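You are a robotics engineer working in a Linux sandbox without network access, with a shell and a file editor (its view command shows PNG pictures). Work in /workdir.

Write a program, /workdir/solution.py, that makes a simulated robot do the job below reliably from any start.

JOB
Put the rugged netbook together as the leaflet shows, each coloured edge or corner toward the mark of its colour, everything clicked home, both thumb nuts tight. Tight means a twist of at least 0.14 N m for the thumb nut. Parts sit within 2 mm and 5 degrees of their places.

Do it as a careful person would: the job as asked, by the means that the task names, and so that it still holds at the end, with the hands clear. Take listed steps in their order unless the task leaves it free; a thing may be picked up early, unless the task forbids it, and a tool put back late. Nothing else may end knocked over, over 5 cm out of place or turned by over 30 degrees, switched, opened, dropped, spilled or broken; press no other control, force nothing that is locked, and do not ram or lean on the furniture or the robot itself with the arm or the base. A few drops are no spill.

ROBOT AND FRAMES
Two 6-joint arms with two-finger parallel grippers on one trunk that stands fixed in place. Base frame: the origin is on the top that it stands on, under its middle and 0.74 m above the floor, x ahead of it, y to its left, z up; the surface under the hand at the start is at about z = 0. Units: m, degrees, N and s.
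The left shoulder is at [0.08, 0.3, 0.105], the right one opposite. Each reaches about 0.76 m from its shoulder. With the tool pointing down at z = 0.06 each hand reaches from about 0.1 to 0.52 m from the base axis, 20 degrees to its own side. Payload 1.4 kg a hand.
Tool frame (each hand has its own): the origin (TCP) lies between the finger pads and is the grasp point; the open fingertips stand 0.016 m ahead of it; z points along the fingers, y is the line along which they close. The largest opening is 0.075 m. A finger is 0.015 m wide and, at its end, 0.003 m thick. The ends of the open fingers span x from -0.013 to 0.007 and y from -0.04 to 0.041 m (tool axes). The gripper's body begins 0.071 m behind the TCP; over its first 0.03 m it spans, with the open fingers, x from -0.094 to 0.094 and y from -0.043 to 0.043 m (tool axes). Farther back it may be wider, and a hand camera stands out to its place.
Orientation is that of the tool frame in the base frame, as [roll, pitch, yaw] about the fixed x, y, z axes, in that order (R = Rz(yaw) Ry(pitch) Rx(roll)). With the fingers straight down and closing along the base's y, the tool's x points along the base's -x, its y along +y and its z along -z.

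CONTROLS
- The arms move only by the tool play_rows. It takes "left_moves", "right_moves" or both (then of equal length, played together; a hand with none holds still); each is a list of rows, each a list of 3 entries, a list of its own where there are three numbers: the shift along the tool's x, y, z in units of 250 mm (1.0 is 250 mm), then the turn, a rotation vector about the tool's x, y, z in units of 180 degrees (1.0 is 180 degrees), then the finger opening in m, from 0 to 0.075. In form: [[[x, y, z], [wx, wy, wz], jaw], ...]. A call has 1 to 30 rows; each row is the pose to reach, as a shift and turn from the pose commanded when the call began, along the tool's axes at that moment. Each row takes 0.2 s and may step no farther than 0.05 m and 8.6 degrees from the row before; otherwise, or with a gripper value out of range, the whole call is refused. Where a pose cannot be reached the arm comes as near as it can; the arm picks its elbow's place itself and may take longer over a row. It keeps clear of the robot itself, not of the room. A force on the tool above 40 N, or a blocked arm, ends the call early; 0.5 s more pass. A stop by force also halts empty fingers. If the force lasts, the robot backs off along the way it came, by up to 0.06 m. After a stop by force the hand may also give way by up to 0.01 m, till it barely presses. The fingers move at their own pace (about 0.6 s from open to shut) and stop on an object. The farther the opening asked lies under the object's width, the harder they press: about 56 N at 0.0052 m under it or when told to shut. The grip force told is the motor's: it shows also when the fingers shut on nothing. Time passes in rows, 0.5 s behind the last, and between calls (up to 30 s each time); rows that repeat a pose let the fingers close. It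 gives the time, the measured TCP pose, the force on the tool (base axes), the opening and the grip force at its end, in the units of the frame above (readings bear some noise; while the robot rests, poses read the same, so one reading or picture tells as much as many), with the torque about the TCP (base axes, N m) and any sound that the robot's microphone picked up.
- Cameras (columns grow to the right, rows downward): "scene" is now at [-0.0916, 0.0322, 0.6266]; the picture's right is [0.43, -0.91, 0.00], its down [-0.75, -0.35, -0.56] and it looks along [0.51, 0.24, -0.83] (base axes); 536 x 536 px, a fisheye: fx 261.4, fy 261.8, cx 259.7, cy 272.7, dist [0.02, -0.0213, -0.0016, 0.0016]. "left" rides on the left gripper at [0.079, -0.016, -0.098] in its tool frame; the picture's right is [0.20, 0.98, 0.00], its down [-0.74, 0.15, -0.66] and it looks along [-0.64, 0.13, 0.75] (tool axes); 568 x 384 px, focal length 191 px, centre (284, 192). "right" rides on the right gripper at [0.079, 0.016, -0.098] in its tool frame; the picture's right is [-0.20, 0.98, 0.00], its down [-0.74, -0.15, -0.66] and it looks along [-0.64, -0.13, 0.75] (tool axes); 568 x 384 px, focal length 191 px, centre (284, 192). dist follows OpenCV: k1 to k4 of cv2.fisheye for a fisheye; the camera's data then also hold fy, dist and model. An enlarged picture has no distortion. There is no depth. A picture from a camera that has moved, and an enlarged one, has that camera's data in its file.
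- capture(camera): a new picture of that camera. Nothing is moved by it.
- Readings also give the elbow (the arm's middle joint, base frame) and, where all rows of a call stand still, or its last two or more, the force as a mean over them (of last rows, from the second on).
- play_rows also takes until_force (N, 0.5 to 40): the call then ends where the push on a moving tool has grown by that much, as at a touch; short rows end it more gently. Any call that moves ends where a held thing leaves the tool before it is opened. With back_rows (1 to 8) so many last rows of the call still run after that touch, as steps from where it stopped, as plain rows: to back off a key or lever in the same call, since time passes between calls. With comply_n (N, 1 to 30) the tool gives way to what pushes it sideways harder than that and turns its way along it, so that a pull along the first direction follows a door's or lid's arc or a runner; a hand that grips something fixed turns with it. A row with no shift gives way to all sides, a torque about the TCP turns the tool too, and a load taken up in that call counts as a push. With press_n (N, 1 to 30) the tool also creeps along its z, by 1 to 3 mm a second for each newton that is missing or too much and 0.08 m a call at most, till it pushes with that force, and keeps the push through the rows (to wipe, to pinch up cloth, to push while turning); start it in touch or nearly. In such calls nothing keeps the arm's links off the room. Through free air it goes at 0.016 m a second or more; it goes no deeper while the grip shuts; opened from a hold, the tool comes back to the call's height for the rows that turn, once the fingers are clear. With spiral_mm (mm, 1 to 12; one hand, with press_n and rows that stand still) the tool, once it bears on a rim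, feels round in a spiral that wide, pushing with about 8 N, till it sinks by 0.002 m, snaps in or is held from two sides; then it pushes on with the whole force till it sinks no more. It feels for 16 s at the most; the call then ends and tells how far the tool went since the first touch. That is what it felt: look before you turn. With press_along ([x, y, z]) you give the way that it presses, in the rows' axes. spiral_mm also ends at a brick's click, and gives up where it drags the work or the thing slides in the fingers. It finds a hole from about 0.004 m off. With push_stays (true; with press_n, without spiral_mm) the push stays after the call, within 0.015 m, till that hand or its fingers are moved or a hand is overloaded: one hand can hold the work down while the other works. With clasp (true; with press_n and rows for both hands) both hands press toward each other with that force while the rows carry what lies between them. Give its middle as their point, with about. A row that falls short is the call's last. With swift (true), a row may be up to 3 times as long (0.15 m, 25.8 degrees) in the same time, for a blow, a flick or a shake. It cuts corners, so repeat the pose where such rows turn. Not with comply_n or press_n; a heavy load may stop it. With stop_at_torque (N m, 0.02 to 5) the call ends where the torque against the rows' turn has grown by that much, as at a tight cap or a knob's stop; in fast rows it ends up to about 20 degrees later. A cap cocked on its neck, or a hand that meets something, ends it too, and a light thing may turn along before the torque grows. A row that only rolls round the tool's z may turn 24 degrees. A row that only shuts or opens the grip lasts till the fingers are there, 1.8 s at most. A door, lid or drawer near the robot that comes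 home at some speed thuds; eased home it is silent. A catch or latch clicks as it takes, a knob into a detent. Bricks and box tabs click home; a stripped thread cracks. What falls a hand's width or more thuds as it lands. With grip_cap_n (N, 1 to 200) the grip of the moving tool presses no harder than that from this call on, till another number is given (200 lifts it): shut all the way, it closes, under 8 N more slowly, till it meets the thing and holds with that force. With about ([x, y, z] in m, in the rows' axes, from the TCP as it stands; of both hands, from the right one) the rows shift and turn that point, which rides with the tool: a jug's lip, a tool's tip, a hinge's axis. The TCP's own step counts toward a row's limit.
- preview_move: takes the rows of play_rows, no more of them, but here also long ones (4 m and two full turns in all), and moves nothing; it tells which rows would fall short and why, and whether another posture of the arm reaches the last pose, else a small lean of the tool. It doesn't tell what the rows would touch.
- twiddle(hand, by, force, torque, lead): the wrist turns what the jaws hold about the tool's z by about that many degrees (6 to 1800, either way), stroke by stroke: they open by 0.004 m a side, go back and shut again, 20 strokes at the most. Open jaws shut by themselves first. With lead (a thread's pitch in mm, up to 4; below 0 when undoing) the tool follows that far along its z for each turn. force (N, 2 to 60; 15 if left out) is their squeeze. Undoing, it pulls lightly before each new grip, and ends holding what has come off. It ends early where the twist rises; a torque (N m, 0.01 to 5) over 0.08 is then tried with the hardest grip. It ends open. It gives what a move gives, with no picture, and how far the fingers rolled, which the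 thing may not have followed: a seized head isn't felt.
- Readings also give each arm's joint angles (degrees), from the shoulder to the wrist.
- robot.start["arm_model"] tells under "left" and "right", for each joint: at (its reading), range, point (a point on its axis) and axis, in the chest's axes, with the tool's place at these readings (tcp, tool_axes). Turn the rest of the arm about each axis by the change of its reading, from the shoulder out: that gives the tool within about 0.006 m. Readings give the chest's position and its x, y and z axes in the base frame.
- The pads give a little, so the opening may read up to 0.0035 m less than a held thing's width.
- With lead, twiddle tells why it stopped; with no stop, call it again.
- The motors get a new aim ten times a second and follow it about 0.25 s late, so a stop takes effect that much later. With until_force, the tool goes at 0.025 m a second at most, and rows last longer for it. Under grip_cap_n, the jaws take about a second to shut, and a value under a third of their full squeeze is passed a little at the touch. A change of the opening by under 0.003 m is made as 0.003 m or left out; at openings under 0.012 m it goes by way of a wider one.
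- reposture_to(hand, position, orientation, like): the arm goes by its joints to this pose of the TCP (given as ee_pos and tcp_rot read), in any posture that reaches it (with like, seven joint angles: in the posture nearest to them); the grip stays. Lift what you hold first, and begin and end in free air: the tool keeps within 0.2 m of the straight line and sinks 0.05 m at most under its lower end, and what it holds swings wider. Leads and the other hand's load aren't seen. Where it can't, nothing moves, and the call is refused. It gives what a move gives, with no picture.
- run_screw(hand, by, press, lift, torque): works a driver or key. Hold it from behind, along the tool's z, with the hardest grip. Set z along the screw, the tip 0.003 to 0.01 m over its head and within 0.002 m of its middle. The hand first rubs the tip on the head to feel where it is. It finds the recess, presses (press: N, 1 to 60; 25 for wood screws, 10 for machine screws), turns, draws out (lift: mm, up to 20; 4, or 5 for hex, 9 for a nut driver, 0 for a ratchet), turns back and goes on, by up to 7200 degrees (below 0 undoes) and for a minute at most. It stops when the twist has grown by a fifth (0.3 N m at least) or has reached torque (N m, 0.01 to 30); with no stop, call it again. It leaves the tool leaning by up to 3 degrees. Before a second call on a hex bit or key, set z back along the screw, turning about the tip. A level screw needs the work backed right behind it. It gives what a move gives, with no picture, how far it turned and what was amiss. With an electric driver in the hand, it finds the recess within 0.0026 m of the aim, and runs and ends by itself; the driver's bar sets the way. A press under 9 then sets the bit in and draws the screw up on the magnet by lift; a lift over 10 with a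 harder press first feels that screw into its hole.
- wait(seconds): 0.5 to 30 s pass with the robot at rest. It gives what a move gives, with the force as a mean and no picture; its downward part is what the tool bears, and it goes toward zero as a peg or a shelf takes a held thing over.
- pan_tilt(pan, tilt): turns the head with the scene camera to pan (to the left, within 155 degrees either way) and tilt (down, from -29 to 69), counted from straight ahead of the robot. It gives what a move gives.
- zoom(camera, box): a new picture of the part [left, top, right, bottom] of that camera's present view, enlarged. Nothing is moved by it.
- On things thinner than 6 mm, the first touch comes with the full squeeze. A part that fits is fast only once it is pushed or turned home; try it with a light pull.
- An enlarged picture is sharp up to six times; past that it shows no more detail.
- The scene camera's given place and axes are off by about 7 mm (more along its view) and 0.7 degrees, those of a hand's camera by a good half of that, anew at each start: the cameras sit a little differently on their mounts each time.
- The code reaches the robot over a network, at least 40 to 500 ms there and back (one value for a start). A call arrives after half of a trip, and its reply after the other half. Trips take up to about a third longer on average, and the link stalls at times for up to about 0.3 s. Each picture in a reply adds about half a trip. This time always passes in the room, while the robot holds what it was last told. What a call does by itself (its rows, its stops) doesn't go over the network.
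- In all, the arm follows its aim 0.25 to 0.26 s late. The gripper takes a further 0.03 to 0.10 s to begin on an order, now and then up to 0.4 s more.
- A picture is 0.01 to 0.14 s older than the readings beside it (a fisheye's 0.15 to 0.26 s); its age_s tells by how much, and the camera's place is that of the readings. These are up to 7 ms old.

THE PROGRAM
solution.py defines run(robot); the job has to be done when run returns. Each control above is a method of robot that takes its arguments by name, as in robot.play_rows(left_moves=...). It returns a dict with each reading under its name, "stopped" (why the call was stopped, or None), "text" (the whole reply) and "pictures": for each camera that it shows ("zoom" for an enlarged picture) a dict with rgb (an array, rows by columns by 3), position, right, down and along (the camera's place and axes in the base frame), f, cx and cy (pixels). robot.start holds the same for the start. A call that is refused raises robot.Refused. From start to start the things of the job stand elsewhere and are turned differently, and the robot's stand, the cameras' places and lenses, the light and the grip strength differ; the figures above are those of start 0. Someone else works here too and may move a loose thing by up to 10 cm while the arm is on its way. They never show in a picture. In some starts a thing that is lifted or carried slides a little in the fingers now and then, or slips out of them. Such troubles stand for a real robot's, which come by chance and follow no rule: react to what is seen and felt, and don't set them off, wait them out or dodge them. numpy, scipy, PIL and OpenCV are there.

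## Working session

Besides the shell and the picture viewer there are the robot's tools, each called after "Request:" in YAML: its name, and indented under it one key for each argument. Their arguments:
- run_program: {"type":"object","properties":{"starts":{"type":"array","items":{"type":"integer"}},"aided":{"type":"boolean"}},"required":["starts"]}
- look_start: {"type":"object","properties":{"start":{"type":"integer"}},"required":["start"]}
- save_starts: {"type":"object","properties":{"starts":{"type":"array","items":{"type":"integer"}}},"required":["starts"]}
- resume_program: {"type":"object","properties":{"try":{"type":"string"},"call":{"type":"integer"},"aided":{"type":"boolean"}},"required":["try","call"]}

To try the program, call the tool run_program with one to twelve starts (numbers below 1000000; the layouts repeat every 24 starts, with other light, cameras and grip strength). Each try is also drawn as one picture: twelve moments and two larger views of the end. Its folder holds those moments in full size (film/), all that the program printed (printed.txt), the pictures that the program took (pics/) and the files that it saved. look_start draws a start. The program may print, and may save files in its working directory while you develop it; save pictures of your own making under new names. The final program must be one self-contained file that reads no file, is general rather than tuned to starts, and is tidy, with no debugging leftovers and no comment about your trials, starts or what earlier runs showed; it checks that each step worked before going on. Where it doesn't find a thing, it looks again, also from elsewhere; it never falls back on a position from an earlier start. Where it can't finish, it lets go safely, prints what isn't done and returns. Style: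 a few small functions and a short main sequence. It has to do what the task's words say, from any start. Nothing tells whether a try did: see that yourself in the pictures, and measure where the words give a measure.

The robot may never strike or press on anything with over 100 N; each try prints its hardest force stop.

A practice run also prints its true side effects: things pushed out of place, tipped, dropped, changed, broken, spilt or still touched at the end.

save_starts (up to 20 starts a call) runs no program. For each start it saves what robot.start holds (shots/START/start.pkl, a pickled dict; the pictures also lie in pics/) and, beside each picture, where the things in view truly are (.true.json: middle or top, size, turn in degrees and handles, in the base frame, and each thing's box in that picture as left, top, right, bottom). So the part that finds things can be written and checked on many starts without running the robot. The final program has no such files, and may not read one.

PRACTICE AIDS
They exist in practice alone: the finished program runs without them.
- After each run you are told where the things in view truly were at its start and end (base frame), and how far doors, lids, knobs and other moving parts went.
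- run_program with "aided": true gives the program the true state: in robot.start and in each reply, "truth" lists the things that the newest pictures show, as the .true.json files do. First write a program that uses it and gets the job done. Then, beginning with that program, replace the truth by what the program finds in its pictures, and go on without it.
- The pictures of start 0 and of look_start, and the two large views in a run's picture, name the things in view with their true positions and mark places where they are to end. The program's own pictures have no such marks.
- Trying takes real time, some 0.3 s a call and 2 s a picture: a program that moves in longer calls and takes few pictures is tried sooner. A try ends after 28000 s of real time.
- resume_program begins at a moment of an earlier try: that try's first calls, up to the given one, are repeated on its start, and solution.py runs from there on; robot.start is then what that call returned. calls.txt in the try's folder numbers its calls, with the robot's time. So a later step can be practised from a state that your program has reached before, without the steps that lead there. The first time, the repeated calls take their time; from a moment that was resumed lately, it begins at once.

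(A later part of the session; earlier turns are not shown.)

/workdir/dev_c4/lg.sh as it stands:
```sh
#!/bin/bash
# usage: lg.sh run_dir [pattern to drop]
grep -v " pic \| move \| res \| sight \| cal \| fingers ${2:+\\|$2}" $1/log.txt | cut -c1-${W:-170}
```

```bash
cd /workdir; cat dev/work.py
```

```text
from survey import *


# ---------------------------------------------------------------- looking closely

def locate(job, arm, part, radius):
    """Finds a part on the bench within radius of where it is thought to lie; returns the share of its edges seen."""
    view = arm.look(apply(part.place, part.shape.corners), radius + 0.008)
    guess, turns = inv(view.place) @ part.place, KINDS[part.kind].turns
    if radius:
        yaws = [0] if turns > 2 else range(-12, 13, 4) if radius < 0.05 else range(0, 360 // turns, 6)
        alike, guess = search(view, part.shape, guess, radius, yaws, seen_from(view, job.screens(part)))
        log('search', part.kind, radius, float(alike))
        if alike < 0.6:
            show('nofind', view, [(part.shape, guess)])
            return 0
    doubt = spread((5, 5, 3), (3, 3, 4) if part.kind == 'heat sink' else (0.7, 0.7, 0.01 if turns > 2 else 4))
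    place, share, _ = fit([view], part.shape, guess, doubt, view.blind, reaches=(3, 2, 1, 0.6))
    log('locate', part.kind, share, between(part.place, view.place @ place) * U, (view.place @ place)[:3, 3] * 1e3)
    show('locate', view, [(part.shape, place)])
    if share > 0.45:
        part.place = view.place @ place
    return share * (share > 0.45)


def register(job, arm, view, doubt, part):
    """Corrects the arm's idea of where its hand is by what the view shows of the netbook round the part."""
    guess, others = inv(view.place) @ job.netbook, seen_from(view, [(part.shape, part.place)])
    place, share, _ = fit([view], job.built, guess, spread(doubt, doubt / 6), others,
                          reaches=(doubt + 2, doubt / 2 + 1.5, 1.5, 1))
    log('register', share, between(guess, place) * U)
    if share < 0.5:
        show('noreg', view, [(job.built, place)])
        raise Mishap("the netbook isn't seen where it stood")
    arm.drift = job.netbook @ inv(view.place @ place) @ arm.drift
    view.place = arm.hand() @ arm.mount


def regauge(job, arm, view, reach):
    """Measures how the held part sits between the fingers, where it may have slid."""
    part, closing, guess = arm.held, np.abs(arm.grasp[:3, 1]) > 0.7, inv(arm.grasp @ arm.mount)
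    turning = np.where(closing, reach, 0.3) * [1, 1, 0.01 if KINDS[part.kind].turns > 2 else 1]
    place, share, _ = fit([view], part.shape, guess, spread(np.where(closing, 0.3, reach / 2), turning),
                          seen_from(view, [(job.built, job.netbook)]), reaches=(reach, 0.6 * reach, 1, 0.6, 0.6))
    log('regauge', share, between(guess, place) * U)
    show('held', view, [(part.shape, place), (job.built, inv(view.place) @ job.netbook)])
    if share < 0.35:
        raise Mishap(f"the {part.kind} isn't seen between the fingers")
    arm.grasp, part.place = inv(arm.mount @ place), view.place @ place


def sight_load(job, arm, doubt):
    """Looks at the netbook and at the part that the hand holds over it."""
    arm.held.place = arm.hand() @ inv(arm.grasp)
    view = arm.look(apply(arm.held.place, arm.held.shape.corners), 0.2 if doubt > 3 else 0.04)
    register(job, arm, view, doubt, arm.held)
    regauge(job, arm, view, max(doubt, 2))


def inspect(job, arm, part, doubt=2):
    """Measures where a part lies in the netbook."""
    view = arm.look(apply(part.place, part.shape.corners), 0.2 if doubt > 3 else 0.04)
    register(job, arm, view, doubt, part)
    guess, others = inv(view.place) @ part.place, seen_from(view, [(job.built, job.netbook)])
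    turning = (2, 2, 0.01 if KINDS[part.kind].turns > 2 else 4)
    fits = [fit([view], part.shape, guess, spread((4, 4, 2), turning), others, reaches=(3, 2, 1, 0.6), start=guess @ shift)
            for shift in (flat(), flat(0.004), flat(-0.004), flat(0, 0.004), flat(0, -0.004))]
    place, share, _ = max(fits, key=lambda found: found[1] + 0.03 * (found is fits[0]))
    log('inspect', part.kind, share, between(guess, place) * U)
    show('inspect', view, [(part.shape, place), (job.built, inv(view.place) @ job.netbook)])
    if share < 0.4:
        job.loose.remove(part)
        raise Mishap(f"the {part.kind} isn't seen where it was put")
    part.place = view.place @ place


def misfit(kind, goal, place):
    """How far the part's guides lie to the side of where they should, and how far the highest one lies above it."""
    off, lever, turns = between(goal, place), KINDS[kind].lever * MM, KINDS[kind].turns
    twist = (off[5] + np.pi / turns) % (2 * np.pi / turns) - np.pi / turns
    tilt = np.linalg.norm((inv(goal) @ place)[:2, 2])
    log('misfit', off * U)
    return np.linalg.norm(off[:2]) + lever * abs(twist) / 2, off[2] + lever * tilt / 2


# ---------------------------------------------------------------- taking parts and putting them down

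def settle(arm, goal, rise, tolerance, lever):
    """Corrects the posture until the shoulder alone would lower the hand to the goal; returns how far it was off."""
    errors = []
    for attempt in range(16):
        landing = arm.swung(arm.angles, goal[2, 3])
        miss = np.r_[goal[:3, 3] - arm.hand(landing)[:3, 3], turn_of(goal @ inv(arm.hand(landing)))]
        error = np.linalg.norm(miss[:2]) + abs(miss[5]) * lever * MM
        above, tilt = arm.hand()[2, 3] - goal[2, 3], np.degrees(np.linalg.norm(miss[3:5]))
        errors.append(error + max(above - 2 * rise, 0))
        log('align', attempt, miss * U, 'above', above * 1e3)
        if error > 5 * MM or tilt > 1.5 + attempt / 10 or not 0.4 * rise < above < rise + 5 * MM:
            arm.follow(arm.straight(arm.angles, arm.swung(arm.reach(goal), goal[2, 3] + rise), 0.008))
        elif error > tolerance * (1 + attempt / 8):
            steps = np.linalg.solve(arm.chain.jacobian(landing)[np.ix_([2, 0, 1, 5], [1, 3, 4, 5])], miss[[2, 0, 1, 5]])
            arm.follow([arm.angles + np.r_[0, 0, 0, steps[1:]]])
        else:
            return errors[0]
    raise Mishap(f"the {arm.side} hand doesn't settle")


def descend(arm, height):
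    """Lowers the hand to about this height, unless something is in the way."""
    arm.lower(height)
    for _ in range(4):
        if arm.hand()[2, 3] > height + 0.5 * MM:
            arm.send([arm.command + [0, 0.003, 0, 0, 0, 0]])


def take(job, arm, part, hold):
    """From above the part, brings the fingers round it and shuts them."""
    goal, top = part.place @ hold.grasp, part.shape.corners[:, 2].max() - hold.grasp[2, 3]
    arm.jaw = min(widest(goal, hold.width, job.things(part)), WIDE)
    arm.move(flat(z=top + 0.007) @ goal)
    settle(arm, goal, 5 * MM, 1.2 * MM, hold.width / MM / 2)
    descend(arm, goal[2, 3])
    slip = between(hold.grasp, inv(part.place) @ arm.hand())
    arm.grip(0.0)
    log('gripped', slip * U, arm.width * 1e3, hold.width * 1e3, arm.reply[arm.side + '_grip_force'])
    if not -5 * MM < arm.width - hold.width < 1.5 * MM or slip[2] > min(0.6 * top, 4 * MM):
        raise Mishap(f"the fingers didn't close on the {part.kind} as they should")
    arm.held, arm.grasp = part, nudge(hold.grasp, slip * [1, 0, 1, 0, 1, 0])


def pick(job, part, hold):
    """Goes to the part and takes it; returns False if it lies elsewhere now, so that a new plan is needed."""
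    arm, planned = job.use(hold.arm), hold.hand @ inv(hold.grasp)
    arm.jaw, arm.drift, part.place = min(hold.width + 0.024, WIDE), np.eye(4), planned
    arm.travel(arm.reach(flat(z=0.035) @ hold.hand))
    if job.in_netbook(part):
        inspect(job, arm, part, 5)
    elif not (share := locate(job, arm, part, 0.025)):
        arm.rise(0.05, rests=3)
        if not locate(job, arm, part, 0.12):
            job.loose.remove(part)
        return False
    elif np.linalg.norm(between(planned, part.place) * [1, 1, 1, 0, 0, 0.07]) > 0.018:
        return False
    elif share < 0.8 or np.linalg.norm(between(planned, part.place)[:3]) > 0.008:
        arm.move(flat(z=0.025) @ part.place @ hold.grasp)
        locate(job, arm, part, 0)
    part.home = part.place
    take(job, arm, part, hold)
    arm.rise(0.02, rests=0)
    return True


def release(job, arm):
    """Opens the fingers as far as there is room, and rises."""
    part, arm.held = arm.held, None
    part.place = arm.hand() @ inv(arm.grasp)
    arm.grip(widest(arm.hand(), arm.width + 1.2 * MM, job.things(part)))
    arm.rise(part.shape.corners[:, 2].max() - arm.grasp[2, 3] + 0.012, rests=3)


def lay_down(job, arm, place):
    """Puts the held part down on the bench."""
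    part, goal = arm.held, place @ arm.grasp
    arm.travel(arm.reach(flat(z=0.012) @ goal))
    arm.move(flat(z=-0.003) @ goal, free=False)
    descend(arm, goal[2, 3] - 0.003)
    release(job, arm)
    part.place = flat(*part.place[:2, 3], place[2, 3], yaw_of(part.place))


# ---------------------------------------------------------------- setting parts into the netbook

def wiggle(arm):
    """Shakes the wrist a little, to help a part that rests on the edge of its guides to slide in."""
    ways = np.array([[1, 0, 1], [0, 1, -1], [-1, 0, 1], [0, -1, -1], [0.5, 0, 0.5], [0, 0.5, 0], [0, 0, 0]])
    arm.send([arm.command + np.r_[0, 0, 0, way * (arm.play[3:] + 0.02)] for way in ways for _ in range(2)], rests=1)


def enter(arm, level, depth):
    """Lowers the held part into its guides. With the part at their bottom, the hand is at the given level."""
    def above():
        return arm.hand()[2, 3] - level

    arm.lower(level + depth - 5 * MM)
    log('touch', above() * 1e3, 'depth', depth * 1e3)
    if above() > max(depth - 2.5 * MM, 2.5 * MM):
        wiggle(arm)
        log('wiggled', above() * 1e3)
    if 2 * MM < above() < depth - 1.5 * MM:
        arm.rise(-above() - 2 * MM, rests=3)
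        log('sunk', above() * 1e3)
    if above() > 0.7 * MM:
        arm.press(6)
        log('eased', above() * 1e3)


def insert(job, seat, hold):
    """Carries the held part to its seat and sets it in, trying again till it is seen to lie within its guides."""
    arm, kind = hold.arm, KINDS[seat.kind]
    place = flat(z=kind.proud * MM) @ hold.hand @ inv(hold.grasp)
    depth = job.netbook[2, 3] + seat.entry - place[2, 3]
    entry = flat(z=depth) @ place
    arm.travel(arm.reach(flat(z=0.02) @ entry @ arm.grasp))
    arm.clicked = False
    for attempt in range(6):
        for look in range(4):
            sight_load(job, arm, 1.5 if look else 5)
            if settle(arm, entry @ arm.grasp, 0.006, 0.6 * MM, kind.lever) < 2.5 * MM and look:
                break
        enter(arm, (place @ arm.grasp)[2, 3], depth)
        if arm.clicked:
            return
        sight_load(job, arm, 1.5)
        aside, above = misfit(seat.kind, place, arm.held.place)
        log('SEATED', attempt, aside * 1e3, above * 1e3, depth * 1e3)
        if aside < 2.5 * MM and above < depth - 2 * MM or depth < 5 * MM and aside < (1.2 + attempt / 4) * MM:
            return
        arm.rise(depth - above + 0.012, rests=3)
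    raise Mishap(f"the {seat.kind} doesn't go into its seat")


def hover(job, arm, part, hand):
    """Brings this arm's open hand to a pose over the part in the netbook, and measures where the part lies."""
    if arm is not job.at_work or np.abs(arm.reach(hand) - arm.angles).max() > 0.3:
        job.use(arm).jaw, arm.drift = 0.04, np.eye(4)
        arm.travel(arm.reach(hand))
        inspect(job, arm, part, 5)


def push_home(job, seat, part, forces):
    """Presses on the middle of the seated part with the shut fingertips."""
    top = job.netbook @ seat.place @ flat(z=1 - part.shape.cast(UP, -UP[None])[0][0])
    options = holds(job.arms, 'fingertips', top, job.things(part), 0, 3 * MM, near=job.at_work).values()
    hold = min(options, key=lambda hold: hold.strain + (hold.arm.leverage(hold.arm.solve(hold.hand)) / 0.04) ** 2)
    arm, rise = hold.arm, part.place[2, 3] - (job.netbook @ seat.place)[2, 3] + 0.006
    log('push', arm.side, np.degrees(arm.solve(hold.hand) - arm.angles), hold.strain, top[2, 3] * 1e3)
    hover(job, arm, part, flat(z=rise + 0.015) @ hold.hand)
    arm.grip(0.0)
    settle(arm, hold.hand, rise, 1.5 * MM, 0)
    arm.lower(top[2, 3] - 2 * MM)
    before = arm.hand()[2, 3] - top[2, 3]
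    arm.clicked = False
    arm.press(*forces)
    log('PUSHED', before * 1e3, between(hold.hand, arm.hand()) * U, arm.clicked)
    part.clicked = arm.clicked
    arm.rise(0.012)
    arm.jaw = 0.04
    arm.rise(0.012, rests=3)


def set_in(job, seat, hold):
    """Sets the held part into its seat, presses it if it clicks there, and lets go."""
    arm, part, kind = hold.arm, hold.arm.held, KINDS[seat.kind]
    insert(job, seat, hold)
    if kind.clicks and not arm.clicked and not kind.proud:
        arm.press(10, 15, 20, 26, 32)
    part.seated, part.clicked = True, arm.clicked
    release(job, arm)
    inspect(job, arm, part)


def secure(job, seat, part):
    """Checks how the part lies in its seat, and pushes it home if it isn't yet."""
    clicks = KINDS[seat.kind].clicks
    for forces in ((10, 15, 20, 26, 32, 38), (38,), None):
        aside, above = misfit(seat.kind, job.netbook @ seat.place, part.place)
        log('CHECK', seat.kind, aside * 1e3, above * 1e3, part.clicked)
        if part.clicked or aside < 1.5 * MM and above < 1.8 * MM and not clicks:
            return
        if aside > 3 * MM or not forces:
            part.seated = False
            raise Mishap(f"the {seat.kind} doesn't lie in its seat")
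        push_home(job, seat, part, forces if clicks else (8,))
        inspect(job, job.at_work, part)


# ---------------------------------------------------------------- the thumb nuts

PITCH = 0.8 * MM
TIGHT = 0.26  # N m as read, of which the joints' friction makes up about 0.07


def stroke_for(job, place):
    """The arm that can turn a nut at this place the farthest, and the hand's poses for that clockwise stroke."""
    hands, runs = np.array([place @ flat(z=3.5 * MM, yaw=-yaw) for yaw in range(0, 720, 7)]), []
    for arm in job.arms:
        angles = arm.solve(hands)
        clear = np.minimum(arm.chain.room(angles), arm.chain.room(arm.solve(flat(z=0.015) @ hands))) > 4
        clear[clear] = [ball_gap(arm.balls(posture), job.furniture) > 5 * MM for posture in angles[clear]]
        runs += [(arm, hands[first:last]) for first, last in np.flatnonzero(np.diff(np.r_[0, clear, 0])).reshape(-1, 2)]
    return max(runs, key=lambda run: len(run[1]))


def turn_nut(arm, hands, height, squeeze):
    """Gives a nut at this height above its seat one stroke; returns whether the wrist felt it tight.

    The fingers slide on a tight nut, so their squeeze limits the twist.
    """
    postures = arm.solve(flat(z=height) @ hands)
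    now = np.abs(postures[:, 5] - arm.angles[5]).argmin()
    arm.follow([*arm.solve(flat(z=height + 3 * MM) @ hands[now::-1]), postures[0]])
    arm.grip(0.0, grip_cap_n=squeeze, rests=5)
    if not 0.016 < arm.width < 0.022:
        raise Mishap("the fingers didn't close on the nut")
    for piece in np.array_split(postures[1:], len(hands) // 6 if height < 1.3 * MM else 1):
        arm.follow(piece, rests=2, free=False)
        twist = arm.reply[arm.side + '_torque'][2]
        log('TW', twist, arm.width * 1e3, arm.reply[arm.side + '_grip_force'], (arm.hand() - hands[0])[2, 3] * 1e3)
        if twist > TIGHT:
            break
    arm.grip(0.04, grip_cap_n=200)
    return twist > TIGHT


def tighten(job, seat, part):
    """Turns the nut down until it is felt to be tight and seen to be down."""
    goal, tight, squeeze = job.netbook @ seat.place, False, 40
    arm, hands = stroke_for(job, goal)
    log('STROKE', arm.side, 7 * (len(hands) - 1))
    hover(job, arm, part, flat(z=0.022) @ hands[0])
    for _ in range(7):
        aside, height = misfit('nut', goal, part.place)
        log('NUT', tight, aside * 1e3, height * 1e3)
        if tight and height < 1.3 * MM:
            return
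        if aside > 2.5 * MM:
            part.seated = False
            raise Mishap("the nut isn't on its stud")
        arm.jaw = 0.04
        sunk = np.arange(0, 2.8 * MM, PITCH * 7 * (len(hands) - 1) / 360)
        tight = any(turn_nut(arm, hands, max(height - depth, 0), squeeze) for depth in sunk)
        squeeze += 6 * (height < 1.3 * MM)
        arm.rise(0.02, rests=3)
        inspect(job, arm, part)
    raise Mishap("the nut doesn't get tight")
```

```bash
cd /workdir; cat dev/main.py; cat dev/exp7.py; cat dev/devlog.py; cat dev/lg.sh; cat dev/truth.py; cat dev/raw.py; ls runs | tail -20; ls tmp | head -50
```

```text
from work import *


# ---------------------------------------------------------------- planning the next move

def free_spots(job, part):
    """Places on the blue mat with room for the part, the most comfortable first."""
    things, found = [*job.screens(part), (PINK_MAT, job.mat)], []
    outline, turns = part.shape.edges[::12, :3] * [1, 1, 0] + 2 * MM * UP, KINDS[part.kind].turns
    for x, y, yaw in product(np.arange(0.12, 0.5, 0.03), np.arange(-0.45, 0.6, 0.03), range(0, 360 // turns, 45)):
        spot, reaches = flat(x, y, 0, yaw), np.hypot(x - 0.06, y - np.array([0.3, -0.3]))
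        if ball_gap(np.c_[apply(spot, outline), np.zeros(len(outline))], things) > 0.025:
            found.append((np.abs(reaches - 0.3).min() + 0.5 * np.abs(reaches - 0.3).max(), spot))
    return [spot for _, spot in sorted(found, key=lambda pair: pair[0])]


def relay(job, part, starts, ends):
    """The easiest move to a spot on the bench from which the part can go on, with the strain of both moves."""
    options = []
    for spot in free_spots(job, part)[:48]:
        middles = holds(job.arms, part.kind, spot, job.things(part), 8 * MM, among={*starts, *ends})
        first, second = easiest(starts, middles), easiest(middles, ends)
        if first and second:
            options.append((max(first[0], second[0]) + 4, *first[1:]))
        if len(options) > 7:
            break
    return min(options, key=lambda option: option[0], default=None)


def manner(hold):
    return hold.arm.side, *hold.grasp[:2, 1].round()


def choose(job, seat):
    """The part to take for the seat and its holds at the start and the end, which may be a spot on the bench."""
    parts, options = [part for part in job.loose if part.kind == seat.kind], []
    parts = [part for part in parts if job.in_netbook(part)] or parts
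    for part in parts:
        starts = holds(job.arms, seat.kind, part.place, job.things(part), (3 if job.in_netbook(part) else 8) * MM)
        ends = holds(job.arms, seat.kind, job.netbook @ seat.place, job.things(part), 3 * MM,
                     lift=(KINDS[seat.kind].proud + 2.3) * MM)
        starts = {key: hold._replace(strain=hold.strain + job.tried.count(manner(hold))) for key, hold in starts.items()}
        move = easiest(starts, ends)
        log('direct', seat.kind, len(starts), len(ends), move and move[0])
        if not move or move[0] > 12:
            move = min(filter(None, [move, relay(job, part, starts, ends)]), key=lambda option: option[0], default=None)
        options += [(*move, part)] if move else []
    if not options:
        raise Mishap(f"no way is found to bring the {seat.kind} to its seat")
    return min(options, key=lambda option: option[0])[1:]


def bring(job, seat):
    """Moves a part one step toward the seat: into it, or to a spot on the bench."""
    start, end, part = choose(job, seat)
    log('=====', seat.kind, start.arm.side, start.width * 1e3, 'strain', start.strain, end.strain, 'lean', np.degrees(np.arccos(min(1, end.hand[2, 2]))))
    job.tried.append(manner(start))
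    if pick(job, part, start):
        part.place = end.hand @ inv(end.grasp)
        if job.in_netbook(part):
            set_in(job, seat, end)
        else:
            lay_down(job, end.arm, part.place)


def fill(job, seat):
    """Puts a part into the seat and makes it fast."""
    for _ in range(10):
        try:
            if not any(part.kind == seat.kind for part in job.loose):
                look_for(job, seat.kind)
            if not any(part.seated for part in job.loose):
                bring(job, seat)
            for part in [part for part in job.loose if part.seated]:
                (tighten if seat.kind == 'nut' else secure)(job, seat, part)
                return job.finish(seat, part)
        except (Mishap, job.robot.Refused) as trouble:
            print(f'{seat.kind}: {trouble}')
            log('MISHAP', trouble)
            recover(job)
    raise Mishap(f"the {seat.kind} can't be fitted")


def let_go(job):
    """Puts back what a hand still holds, frees the fingers and parks the arms."""
    for arm in job.arms:
        if arm.held:
            arm.rise(0.02, rests=5)
        if arm.held and arm.width > 4 * MM:
            lay_down(job, arm, arm.held.home)
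        elif arm.held:
            job.loose.remove(arm.held)
            arm.held = None
        elif arm.hand()[2, 3] < CRUISE:
            arm.grip(arm.width + 0.008, grip_cap_n=200)
            arm.rise(0.03)
    job.use(None)


def recover(job):
    """Clears the hands after a mishap, and looks whether the netbook has been moved."""
    let_go(job)
    before = job.netbook
    find_netbook(job, 0.12)
    log('netbook', between(before, job.netbook) * U)
    if np.abs(between(before, job.netbook) * [1, 1, 1, 0, 0, 0.15]).max() < 5 * MM:
        job.netbook = before


def look_for(job, kind):
    """Surveys the bench anew."""
    job.use(None)
    find_parts(job, [head_look(job, *tile) for tile in TILES])
    sweep(job)
    if not any(part.kind == kind for part in job.loose):
        raise Mishap(f'no {kind} is seen')


def prepare(job):
    """Calibrates the cameras and the arms, and finds the netbook, the furniture and the parts."""
    for arm in job.arms:
        find_fingers(arm)
    job.use(None)
    job.netbook = flat(0.29, 0.12, BOARD_HEIGHT, -90)
    find_netbook(job, 0.16)
    view, seen = head_sighting(job, 0.03, range(-4, 5, 2))
    views = [head_look(job, *tile) for tile in TILES]
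    find_furniture(job, views)
    calibrate(job)
    job.head = inv(view.told) @ job.netbook @ inv(seen)
    log('head', between(np.eye(4), job.head) * U)
    for tile in views:
        tile.place = tile.told @ job.head
    find_furniture(job, views)
    find_parts(job, views)
    sweep(job)
    return views
import sys; sys.path.insert(0,'/workdir/dev')
import main
from main import *
import devlog,os,pickle,truth,traceback,time
def work(robot):
    st=int(os.getcwd().split('start')[-1]); job=Job(robot); t=time.time()
    views=prepare(job); log('PREPARED',[(k,job.lacking(k)) for k in SHAPES if job.lacking(k)])
    pickle.dump([(v.rgb.astype(np.uint8),v.f,v.centre,v.told,v.place) for v in views],open('views.pkl','wb'))
    n=[0]; keep=main.recover
    def rec(job):
        keep(job); n[0]+=1
        if n[0]>1: raise Mishap('stop')
    main.recover=rec
    for seat in {8:SEATS[:4]+SEATS[15:16],1:SEATS[4:8],0:SEATS[8:12]+SEATS[16:18],18:SEATS[12:14]}[st]:
        n[0]=0
        try: fill(job,seat)
        except Mishap as e: log('GAVE UP',e); job.loose=[p for p in job.loose if not p.seated]
    job.use(None); log('END')
def run(robot):
    devlog.S['on']=True
    try: work(robot)
    except Exception: log('CRASH',traceback.format_exc())
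import numpy as np, os, cv2, time
T0=time.time()
np.set_printoptions(precision=2,suppress=True,linewidth=250)
S=dict(f=None,t=0.,n=0,on=False)
def log(tag,*a):
    if not S['on']: return
    if S['f'] is None: S['f']=open('log.txt','w')
    if tag=='reply':
        r=a[0]; S['t']=r.get('t',S['t'])
        open('texts.txt','a').write(r.get('text','')+'\n\n')
        odd={k:v for k,v in r.items() if not k.startswith(('left_','right_','chest','head')) and k not in('t','text','pictures','truth','arm_model','stops so far') and 'joints allow' not in k and v}
        if odd: print('%.1f'%S['t'],'REPLY',odd,file=S['f'],flush=True)
        return
    print('%.0f/%.0f'%(S['t'],time.time()-T0),tag,*[('%.2f'%x if isinstance(x,(float,np.floating)) else x) for x in a],file=S['f'],flush=True)
def show(tag,view,scene):
    if not S['on']: return
    from tools import draw
    S['n']+=1; os.makedirs('ov',exist_ok=True)
    cv2.imwrite('ov/%03d_%s.jpg'%(S['n'],tag.replace(' ','_')),draw(view,scene,s=1,others=getattr(view,'blind',()),rot=hasattr(view,'blind') and bool(view.blind)),[cv2.IMWRITE_JPEG_QUALITY,88])
    log('pic',S['n'],tag)
U=[1e3,1e3,1e3,57.3,57.3,57.3]
#!/bin/bash
# usage: lg.sh run_dir [pattern to drop]
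grep -v " pic \| move \| res \| sight \| cal \| fingers \| cand \| found \| route \| furniture ${2:+\\|$2}" $1/log.txt | cut -c1-${W:-170}
import sys; sys.path.insert(0,'/workdir/dev')
from shapes import *
import json,glob,pickle
NAMES={'processor':'processor','blower fan':'fan','copper heat sink':'heat sink','slim disk':'disk','charging inlet':'inlet','speaker':'speaker','service cover':'cover','spring clip':'clip','blue memory board':'memory','wireless card':'wireless card','coin cell':'coin cell','netbook battery':'battery','rubber foot':'foot','thumb nut':'nut'}
def convert(t):
    k=NAMES[t['name']]; c=t['centre']; z=max(t['foot_top_z'][0],0)
    P=flat(c[0],c[1],z,t['yaw'])
    if k=='clip': P=P@flat(yaw=30.26)
    if k=='heat sink': P=flat(c[0],c[1],max(c[2]-.003,0.),t['yaw'])@flat(.0363,.015)
    return k,P
def parts(st):
    T={}
    for f in glob.glob(f'/workdir/shots/{st%24}/pics/*.true.json'):
        for t in json.load(open(f))['things']: T[(t['name'],tuple(t['centre']))]=t
    return [convert(t) for t in T.values()]
class Fake:
    def __init__(s,st): s.start=pickle.load(open(f'/workdir/shots/{st}/start.pkl','rb'))
import cv2,glob,numpy as np,sys
from stitch import gam
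def raw(run,ov):
    """the program's picture that the overlay number ov was drawn on"""
    o=cv2.imread(glob.glob(f'/workdir/runs/{run}/ov/{ov:03d}_*')[0]); o=cv2.resize(o,(71,48),interpolation=cv2.INTER_AREA).astype(float).mean(2); best=(-2,None)
    for f in glob.glob(f'/workdir/runs/{run}/pics/*.png'):
        im=cv2.imread(f)[::-1,::-1]; c=np.corrcoef(cv2.resize(im,(71,48),interpolation=cv2.INTER_AREA).mean(2).ravel(),o.ravel())[0,1]
        if c>best[0]: best=(c,f)
    print(ov,best); return cv2.imread(best[1])[::-1,::-1]
def sheet(items,cols=3):
    ims=[cv2.resize(gam(raw(run,ov)[y0:y1,x0:x1].copy(),1.5),(520,390),interpolation=cv2.INTER_CUBIC) for run,ov,(x0,y0,x1,y1) in items]
    ims+=[ims[0]*0]*(-len(ims)%cols)
    cv2.imwrite('/workdir/tmp/m0.png',np.vstack([np.hstack(ims[i:i+cols]) for i in range(0,len(ims),cols)]))
016_start2
016_start3
016_start4
017_start0
017_start1
017_start18
017_start8
018_start0
018_start13
018_start6
018_start9
019_start18
020_start0
020_start1
020_start18
020_start8
021_start0
021_start1
021_start18
021_start8
C006.pkl
C006b.pkl
P006.pkl
V006.pkl
a.txt
b.txt
cal009.pkl
ch3.pkl
cycle.pkl
f0a.png
f0b.png
f1a.png
f1b.png
m0.png
m1.png
nets.pkl
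v0.png
v1.png
v2.png
v3.png
v4.png
v5.png
v6.png
v7.png
v8.png
v9.png
```

```bash
cd /workdir; W=150 dev/lg.sh runs/021_start0 " register \| regauge \| search \| direct \| TW " | sed -n '1,400p' | awk -F/ '$1>560' | head -170
```

```text
572/726 sweep 0.50 -0.30 ['inlet']
581/739 sweep 0.28 -0.18 ['inlet']
606/761 sweep 0.14 0.05 ['inlet']
606/761 MISHAP no inlet is seen
623/778 netbook [-0.16  0.21  0.    0.    0.    0.  ]
623/778 GAVE UP stop
623/778 ===== disk left 54.00 strain 2.43 1.68 lean 0.00
642/789 locate disk 0.95 [  3.53 -13.71  -1.32   0.32   0.26  -1.71] [506.66 403.73  -1.32]
645/792 locate disk 0.86 [-0.08  1.54  0.14  0.17 -0.04  0.12] [506.64 405.27  -1.17]
648/794 align 0 [ 2.17  1.37  0.    0.56 -1.45  0.16] above 13.59
650/796 align 1 [-1.61  0.29  0.    0.12 -0.07  0.15] above 7.42
651/797 align 2 [-1.12 -0.08  0.    0.01 -0.24  0.05] above 7.21
655/801 gripped [ 0.41 -1.02 -0.28  0.26 -0.    0.04] 53.00 54.00 55.70
665/816 align 0 [ 2.28 -3.02  0.   -2.07 -2.86  0.14] above 16.88
668/819 align 1 [-1.44 -0.07  0.   -0.16  0.05 -0.07] above 3.20
670/821 align 2 [-0.84  0.25  0.   -0.06 -0.25 -0.07] above 3.19
671/823 align 3 [ 0.37 -1.59  0.   -0.4  -0.59 -0.16] above 3.46
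673/824 align 4 [ 0.48 -1.14  0.   -0.2  -0.59  0.14] above 3.47
674/826 align 5 [ 0.22 -0.19  0.   -0.01 -0.61 -0.16] above 3.57
674/827 align 0 [ 0.57 -0.97  0.    0.01 -0.46 -0.18] above 3.49
676/830 align 1 [-0.07 -0.25  0.    0.21 -0.43  0.03] above 3.70
678/833 touch 0.57 depth 4.70
678/834 misfit [-0.27 -0.66  0.78 -0.83  0.03  0.02]
678/834 SEATED 0 0.72 1.07 4.70
683/841 inspect disk 0.99 [ 0.02  0.09 -0.72  0.96 -0.39 -0.05]
683/841 misfit [-0.26 -0.57  0.07  0.13 -0.36 -0.03]
683/841 CHECK disk 0.64 0.20 False
683/862 ===== foot left 18.00 strain 1.21 2.25 lean 5.00
710/881 locate foot 0.99 [ 4.09  4.45 -0.28 -0.17  0.09  0.  ] [322.8  328.63  -0.28]
713/884 align 0 [ 7.19  0.66  0.    1.   -3.85 -0.13] above 16.38
715/885 align 1 [ 0.59 -0.05  0.    0.15 -0.1  -0.18] above 4.98
717/888 gripped [-0.67  1.2  -1.48  0.11  0.49  0.31] 13.90 18.00 55.70
725/902 align 0 [ 5.69 -1.38  0.   -0.05 -6.61 -0.39] above 20.45
728/906 align 1 [-0.51 -0.85  0.   -0.   -0.02 -0.08] above 4.70
729/908 align 2 [-0.5  -0.6   0.    0.2  -0.02  0.1 ] above 4.70
730/911 align 3 [-0.55  0.03  0.    0.3  -0.06 -0.01] above 4.81
730/912 align 0 [-0.53 -0.77  0.    0.39  0.01  0.1 ] above 4.27
732/914 align 1 [-0.98  0.    0.    0.54 -0.03  0.15] above 4.46
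734/916 align 2 [ 0.53 -0.22  0.    0.53 -0.46  0.05] above 4.74
735/920 touch 0.62 depth 3.60
735/921 misfit [-0.48 -0.14  0.39  0.39 -2.01 -0.13]
735/921 SEATED 0 0.50 0.39 3.60
737/925 pressed 10.00 [-1.49, 0.2, 10.59] False [225.56 283.84  40.1 ]
739/928 pressed 15.00 [-1.81, -0.08, 16.93] False [225.87 283.93  39.8 ]
740/931 pressed 20.00 [-2.4, 0.63, 22.43] False [226.28 283.72  39.7 ]
742/934 pressed 26.00 [-1.79, -0.16, 26.36] False [226.53 283.9   39.3 ]
743/937 pressed 32.00 [-1.26, 0.04, 30.98] False [226.24 283.92  37.79]
748/945 inspect foot 0.88 [ 1.86 -0.39  0.96 -1.1   0.74  0.  ]
748/945 misfit [ -0.32  -0.3    1.29  -2.09  -0.85 -90.11]
748/945 CHECK foot 0.43 1.29 False
748/946 push left [  1.29 -13.83  10.68 -10.47   2.32  13.7 ] 3.01 51.30
749/947 align 0 [  6.     0.02   0.     2.24 -18.52  14.95] above 11.69
751/949 align 1 [-0.18  0.57  0.    0.29 -0.04  0.26] above 8.38
755/954 pressed 10.00 [-1.4, 0.69, 11.16] False [226.31 283.31  52.21]
756.4 REPLY {'heard': 'snap'}
756/957 pressed 15.00 [-1.35, 0.66, 15.76] True [227.03 283.72  51.58]
758/959 PUSHED 1.43 [ 1.1  -1.02  1.02 -0.15  0.7  -0.26] True
761/964 inspect foot 0.93 [ 0.44  0.17 -0.33 -0.5   0.48  0.  ]
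761/964 misfit [ -0.15  -0.75   0.97  -2.1   -0.08 -90.12]
761/964 CHECK foot 0.77 0.97 True
761/979 ===== foot left 18.00 strain 6.23 3.25 lean 20.00
792/1015 ===== foot left 18.00 strain 4.96 3.25 lean 20.00
803/1024 locate foot 1.00 [-1.88 -2.95  0.29 -0.01  0.06  0.  ] [572.85 489.81   0.3 ]
806/1026 align 0 [ 1.58  4.08  0.    0.95 -1.4   0.27] above 3.77
807/1027 align 1 [ 0.11  3.3  -0.    0.33 -0.07  0.24] above -0.30
808/1029 align 2 [ 0.22  2.39 -0.    0.21 -0.11  0.2 ] above -0.01
810/1030 align 3 [-0.05  1.61  0.    0.21  0.03  0.17] above 0.00
812/1031 align 4 [-1.12  0.41  0.   -0.27  0.13  0.12] above 2.23
814/1034 gripped [-1.43  0.31 -1.56 -0.18  0.07 -0.2 ] 14.00 18.00 56.20
822/1049 align 0 [ 3.29 -4.53  0.    0.15 -3.41 -1.45] above 19.77
825/1054 align 1 [ 0.69 -1.63  0.   -0.3  -0.18 -0.11] above 7.38
826/1056 align 2 [ 0.3  -0.13  0.    0.24  0.14  0.24] above 8.45
826/1057 align 0 [2.02 0.67 0.   0.18 0.13 0.16] above 8.00
828/1060 align 1 [-3.53 -0.31  0.   -0.06  0.96 -0.15] above 8.48
829/1062 align 2 [ 1.61 -0.45  0.   -0.21 -0.03 -0.02] above 7.24
831/1065 align 3 [-0.01 -0.8   0.   -0.18  0.27  0.04] above 7.77
833/1068 touch 1.82 depth 3.60
834/1071 pressed 6.00 [-1.9, -0.54, 6.04] False [409.99 280.06  41.49]
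835/1073 eased -0.60
835/1074 misfit [-0.39 -0.32 -0.05 -0.1  -0.1   0.06]
835/1074 SEATED 0 0.50 -0.05 3.60
837/1078 pressed 10.00 [-0.68, -0.39, 10.17] False [410.19 279.43  40.96]
838/1081 pressed 15.00 [-1.61, -0.34, 15.58] False [409.97 279.99  39.63]
840/1084 pressed 20.00 [-3.36, -1.1, 21.43] False [409.85 280.71  38.71]
841/1088 pressed 26.00 [-3.5, -0.74, 25.22] False [408.16 280.25  34.22]
842/1091 pressed 29.76 [-3.28, -1.28, 29.85] False [406.89 280.38  32.89]
844.9 REPLY {'heard': 'snap'}
847/1100 inspect foot 0.98 [-0.47 -1.33  0.84 -0.01  0.37  0.  ]
847/1100 misfit [-0.1  -0.26 -0.46 -0.24  0.27 14.8 ]
847/1100 CHECK foot 0.28 -0.46 False
847/1100 push left [-15.44   1.86  -7.95  -0.83  29.4  -30.18] 2.01 51.30
854/1107 inspect foot 0.98 [ 0.19  0.17  0.08  0.07 -0.17 -0.  ]
856/1109 align 0 [ 3.79 -4.69  0.   -0.08 -3.33 -0.92] above 19.59
858/1111 align 1 [ 0.32 -1.23  0.   -0.15  0.12  0.18] above 4.63
861/1116 pressed 10.00 [-3.23, 0.14, 10.02] False [409.57 285.11  51.79]
862/1118 pressed 15.00 [-2.48, 0.66, 15.6] False [409.54 285.03  51.48]
864/1121 pressed 20.00 [-1.97, 0.21, 21.06] False [409.33 285.05  50.98]
865/1123 pressed 26.00 [-1.58, 1.23, 25.08] False [407.   284.98  46.07]
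866/1126 pressed 32.00 [-1.91, 0.44, 31.24] False [406.62 285.51  44.94]
868/1129 pressed 38.00 [-2.62, 0.24, 37.8] False [406.43 285.51  44.34]
869/1132 PUSHED 1.81 [ 0.85  0.5   0.92 -0.15 -0.29 -0.16] False
873/1138 inspect foot 0.97 [ 0.19 -0.55  1.02  0.36  0.77  0.  ]
873/1138 misfit [ 0.36 -0.53  0.64  0.11  0.92 14.8 ]
873/1138 CHECK foot 0.64 0.64 False
873/1138 push left [-0.06  0.99  4.54 -5.43 -0.19  0.17] 1.58 51.30
875/1140 align 0 [ 2.7  -1.29  0.   -0.21 -4.28  0.1 ] above 25.28
877/1142 align 1 [-0.58  0.77  0.    0.29  0.1   0.02] above 6.91
882/1149 pressed 38.00 [-0.89, 0.15, 34.4] False [406.89 283.65  45.09]
883/1151 PUSHED 1.85 [-0.11 -1.22  1.63 -0.28  0.1  -0.02] False
887/1156 inspect foot 0.96 [-0.02  0.14 -0.12  0.25  0.07  0.  ]
887/1156 misfit [ 0.3  -0.4   0.52  0.35  1.03 14.8 ]
887/1156 CHECK foot 0.50 0.52 False
887/1156 MISHAP the foot doesn't lie in its seat
895/1172 netbook [-0.22  0.45  0.    0.    0.   -0.02]
895/1172 ===== foot left 18.00 strain 2.75 1.42 lean 0.00
912/1187 inspect foot 0.88 [-0.01  0.44 -0.29 -0.09 -0.35  0.  ]
916/1191 align 0 [ 2.91 -0.78  0.   -0.52 -2.82  0.09] above 17.77
918/1193 align 1 [-0.91 -0.14  0.   -0.01 -0.03 -0.11] above 6.17
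921/1197 gripped [-0.11  0.72 -0.54 -0.16 -0.01  0.02] 16.50 18.00 55.90
925/1208 align 0 [-1.22  4.55 -0.    0.71 -1.06  0.72] above -3.34
928/1214 align 1 [ 0.63  0.63 -0.    0.72  0.39 -0.05] above -9.27
930/1217 align 2 [ 1.45  0.14 -0.    0.59  0.19 -0.25] above -7.96
932/1221 align 3 [ 1.71  0.32 -0.    0.58  0.14 -0.15] above -7.65
934/1225 align 4 [ 2.19  0.28 -0.    0.26  0.03 -0.06] above -6.53
936/1230 align 5 [ 2.75  0.23 -0.    0.25 -0.09 -0.05] above -4.70
938/1234 align 6 [ 3.3  -0.13 -0.    0.24 -0.22 -0.05] above -2.88
940/1238 align 7 [ 3.77 -0.67 -0.    0.22 -0.35 -0.14] above -1.58
942/1242 align 8 [ 3.42  0.24 -0.    0.22 -0.37 -0.04] above -1.46
943/1246 align 9 [ 3.51 -0.28 -0.    0.22 -0.41 -0.14] above -0.67
945/1250 align 10 [ 3.53 -0.27  0.    0.31 -0.5  -0.14] above 0.24
947/1253 align 11 [ 2.14  0.78  0.    0.38 -0.31 -0.05] above 1.37
948/1256 align 12 [ 2.07  0.78  0.    0.38 -0.35  0.06] above 1.57
949/1258 align 13 [ 2.09  0.77  0.    0.37 -0.36  0.06] above 1.67
951/1261 align 14 [ 2.03  1.24  0.    0.27 -0.37  0.05] above 1.89
952/1264 align 15 [ 1.95  1.63  0.    0.27 -0.39  0.15] above 1.99
954/1268 MISHAP the left hand doesn't settle
975/1306 netbook [-1.34 -1.71  0.    0.    0.    0.83]
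975/1306 GAVE UP stop
975/1306 END
```

View /workdir/start0/pics/000_scene.png

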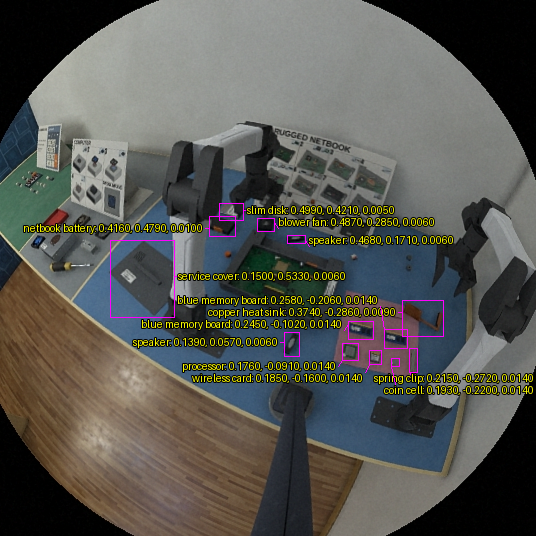

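```bash
cd /workdir; grep -n "===== inlet" runs/021_start0/log.txt; awk '/===== inlet/{f=1} f' runs/021_start0/log.txt | grep -v " move \| route " | head -60 | cut -c1-150; echo; awk '/===== battery/{f=1} f' runs/021_start8/log.txt | grep -v " move \| route " | head -70 | cut -c1-150
```

```text
301:324/426 ===== inlet left 13.80 strain 4.02 4.31 lean 20.00
324/426 ===== inlet left 13.80 strain 4.02 4.31 lean 20.00
331/433 search inlet 0.03 0.97
331/433 locate inlet 0.96 [ 4.15  4.32 -2.1   0.36 -0.05  1.26] [480.6  -34.56  -2.1 ]
331/433 pic 17 locate
334/435 align 0 [ 1.81 -2.45  0.   -1.01 -1.01  0.1 ] above 1.21
335/436 align 1 [-0.45 -1.8  -0.   -0.18 -0.16  0.01] above -0.62
337/438 align 2 [-0.88 -1.19 -0.   -0.04  0.09 -0.03] above -0.37
338/439 align 3 [-0.27 -0.23 -0.   -0.05  0.08 -0.13] above -0.27
340/441 align 4 [ 0.03  0.22 -0.    0.03  0.03  0.  ] above -0.47
341/442 align 5 [-0.09 -1.05  0.    0.11  0.05 -0.09] above 2.61
348/449 gripped [-0.45  1.99  0.01  0.06 -0.09  0.18] 12.90 13.80 56.20
356/461 register 0.93 [1.26 0.19 0.27 0.25 0.12 0.22]
356/461 regauge 0.84 [-0.15 -2.92  1.57 -0.98 -0.05  0.01]
356/462 pic 18 held
356/462 align 0 [ 7.32 -4.82  0.   -2.11 -3.97  0.23] above 21.79
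359/465 align 1 [-1.25  0.78  0.    0.05 -0.2   0.17] above 6.71
360/467 align 2 [-1.24  0.88  0.    0.15 -0.2  -0.09] above 6.71
362/469 align 3 [ 0.01  0.09  0.   -0.06 -0.42 -0.06] above 6.88
362/470 register 0.93 [-0.06  0.02 -0.   -0.08 -0.09 -0.  ]
362/470 regauge 0.76 [ 0.03  0.04  0.21  1.19 -0.08  0.01]
362/470 pic 19 held
362/470 align 0 [ 0.44 -0.22  0.   -0.14  0.83 -0.12] above 6.87
364/473 touch 7.66 depth 4.70
368/480 wiggled 7.55
369/483 pressed 6.00 [-2.25, 1.41, 6.66] False [360.62  53.17  36.36]
370/485 eased 8.45
370/486 register 0.92 [-0.38  0.31 -0.14 -0.02 -0.    0.08]
370/486 regauge 0.81 [-0.06  0.1  -0.08  0.1  -0.09  0.01]
370/486 pic 20 held
370/486 misfit [ 0.49 -0.23  8.1   1.2  -0.26 -0.14]
370/486 SEATED 0 0.55 8.19 4.70
372/490 pressed 10.00 [-1.35, 1.39, 10.59] False [359.64  52.82  36.  ]
374/492 pressed 15.00 [-1.62, 1.06, 16.73] False [359.42  52.82  35.28]
375/495 pressed 20.00 [-3.02, 2.84, 21.71] False [358.25  52.89  34.23]
377/498 pressed 26.00 [-2.25, 1.4, 24.52] False [355.78  55.82  28.75]
378/500 pressed 32.00 [-2.47, 2.09, 32.05] False [355.23  55.75  27.92]
383/507 register 0.94 [ 0.05 -0.07  0.34  0.08 -0.08 -0.08]
383/507 inspect inlet 0.22 [0.75 2.38 0.79 0.12 0.53 0.87]
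383/507 pic 21 inspect
383/507 MISHAP the inlet isn't seen where it was put
394/524 sight 0.95
394/524 netbook [-0.19  0.33  0.    0.    0.    0.02]
394/548 cand inlet 0.26 0.58 [320.96 335.87] 129.23
394/551 cand inlet 0.41 0.87 [ 269.02 -218.31] 3.53
394/551 cand inlet 0.21 0.48 [ 345.43 -347.33] -100.22
394/552 cand inlet 0.52 0.19 [  64.62 -433.77] -121.76
394/553 cand inlet 0.36 0.89 [ 266.72 -209.3 ] 7.66
394/553 cand inlet 0.14 0.48 [ 343.52 -264.13] 171.31
394/555 cand inlet 0.49 0.31 [525.9  591.36] 9.78
394/555 cand inlet 0.14 0.52 [493.11 448.28] 83.56
394/555 cand inlet 0.09 0.59 [395.3 406.7] 179.92
394/556 cand inlet 0.26 0.58 [320.96 335.87] 129.23
394/558 cand inlet 0.59 0.05 [231.02 656.08] 89.87
394/558 cand inlet 0.53 0.36 [581.5  546.36] 70.64
394/559 cand inlet 0.03 0.59 [392.63 406.67] 179.36
394/559 cand inlet 0.54 0.20 [ 55.84 420.13] 99.13
394/560 cand inlet 0.38 0.51 [313.92 326.56] -120.33
394/560 cand inlet 0.57 0.55 [158.92 290.46] 112.04
394/561 cand inlet 0.60 0.62 [323.19 330.41] -59.37
394/562 cand inlet 0.36 0.31 [155.46 319.04] -139.15

382/585 ===== battery left 47.40 strain 1.15 1.67 lean 0.00
405/605 search battery 0.03 0.92
405/605 locate battery 0.94 [ 2.13  1.88 -2.27  0.1  -0.15 -0.56] [436.75 447.3   -2.27]
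405/605 pic 20 locate
408/607 align 0 [ 3.05  0.17  0.    0.9  -1.79 -0.17] above 14.97
410/609 align 1 [-0.06 -1.34  0.    0.03  0.02 -0.17] above 5.94
412/610 align 2 [ 0.07 -0.44  0.    0.48 -0.02  0.02] above 6.45
415/613 gripped [ 1.25  0.55  0.33 -0.09  0.53  0.07] 47.60 47.40 55.20
423/625 register 0.88 [ 1.84  1.86 -0.36  0.36 -0.36  0.06]
423/625 regauge 0.85 [-0.63 -0.16  0.1   0.04 -0.17  0.03]
423/625 pic 21 held
423/625 align 0 [ 5.36 -7.01  0.   -1.97 -3.41  0.08] above 8.79
426/629 align 1 [ 4.52 -1.13 -0.    0.09 -1.02 -0.09] above -1.01
428/631 align 2 [ 3.56 -0.69 -0.   -0.1  -0.75  0.  ] above -0.70
430/634 align 3 [ 1.58 -0.78 -0.   -0.06 -0.26 -0.  ] above -0.57
431/636 align 4 [-0.79 -0.12 -0.    0.17  0.2  -0.11] above -0.35
432/638 align 5 [-0.12 -1.8  -0.   -0.52  0.3  -0.  ] above -0.63
434/640 align 6 [ 0.46 -2.21 -0.   -0.54  0.09 -0.  ] above -0.64
435/642 align 7 [ 0.51 -2.03 -0.   -0.55  0.11 -0.  ] above -0.13
436/644 align 8 [ 0.31 -1.79  0.   -0.52  0.1  -0.01] above 1.81
438/646 align 9 [-0.68 -1.11  0.   -0.45  0.44 -0.01] above 3.47
439/648 align 10 [-0.67 -1.07  0.   -0.35  0.37 -0.01] above 3.26
439/649 register 0.86 [ 0.8   0.41 -0.6  -0.01 -0.11 -0.16]
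439/649 regauge 0.85 [ 0.08 -0.08  0.25 -0.   -0.31 -0.  ]
439/649 pic 22 held
439/649 align 0 [-0.62 -3.12  0.   -0.32  0.22 -0.15] above 4.44
442/653 align 1 [ 0.44 -1.5   0.    0.29  0.05  0.03] above 4.43
443/654 align 2 [-1.55 -0.54  0.    0.52  0.52  0.02] above 4.66
444/656 align 3 [ 0.96 -0.31  0.    0.58 -0.07  0.12] above 4.42
446/658 align 4 [-1.62  0.73  0.    0.73  0.55 -0.08] above 4.35
447/661 align 5 [ 0.13  0.39  0.    0.61  0.17 -0.08] above 4.23
447/662 register 0.84 [-0.04  0.08  0.1   0.02  0.02 -0.05]
447/662 regauge 0.86 [ 0.09 -0.01  0.05 -0.01 -0.09 -0.01]
447/663 pic 23 held
447/663 align 0 [-0.25 -0.56  0.    0.61  0.11 -0.1 ] above 4.43
450/666 align 1 [ 0.09 -0.09  0.    0.72  0.17 -0.12] above 4.04
452/668 touch 4.71 depth 10.80
453/671 sunk 0.61
453/672 register 0.79 [ 0.13  0.73 -0.73 -0.    0.01  0.01]
453/672 regauge 0.88 [-0.3   0.06 -0.63 -0.02  0.48  0.06]
453/673 pic 24 held
453/673 misfit [-0.7  -0.21  0.81 -0.43 -0.04  0.2 ]
453/673 SEATED 0 0.84 1.04 10.80
458/678 register 0.86 [-0.77 -0.45  1.3  -0.04  0.    0.14]
458/679 inspect battery 0.58 [-0.98  3.8  -0.59 -0.14 -0.28 -0.03]
458/679 pic 25 inspect
458/679 misfit [-1.69  3.58  7.19 -0.57 -0.32  0.16]
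458/679 CHECK battery 4.04 7.53 False
458/679 MISHAP the battery doesn't lie in its seat
473/699 sight 0.91
473/699 netbook [-0.13  0.01  0.    0.    0.   -0.03]
473/699 direct battery 28 29 3.57
473/699 ===== battery left 47.40 strain 2.00 1.56 lean 0.00
491/713 register 0.91 [-0.61 -0.19 -0.36 -0.08  0.08 -0.2 ]
491/713 inspect battery 0.63 [ 0.75 -3.14  5.14  1.06  0.5  -0.06]
491/713 pic 26 inspect
494/716 align 0 [-0.03  0.52  0.   -0.4  -1.4  -0.06] above 13.91
496/718 align 1 [-1.64  1.34  0.    0.48  0.12 -0.06] above 4.95
498/719 align 2 [ 0.11  0.21  0.    0.35 -0.27 -0.16] above 4.88
504/724 gripped [ 0.23 -0.54 -2.55 -0.64 -0.06  0.15] 0.00 47.40 38.50
504/724 MISHAP the fingers didn't close on the battery as they should
518/740 sight 0.93
518/740 netbook [-0.13  0.07  0.    0.    0.   -0.01]
518/740 GAVE UP stop
518/740 END
```

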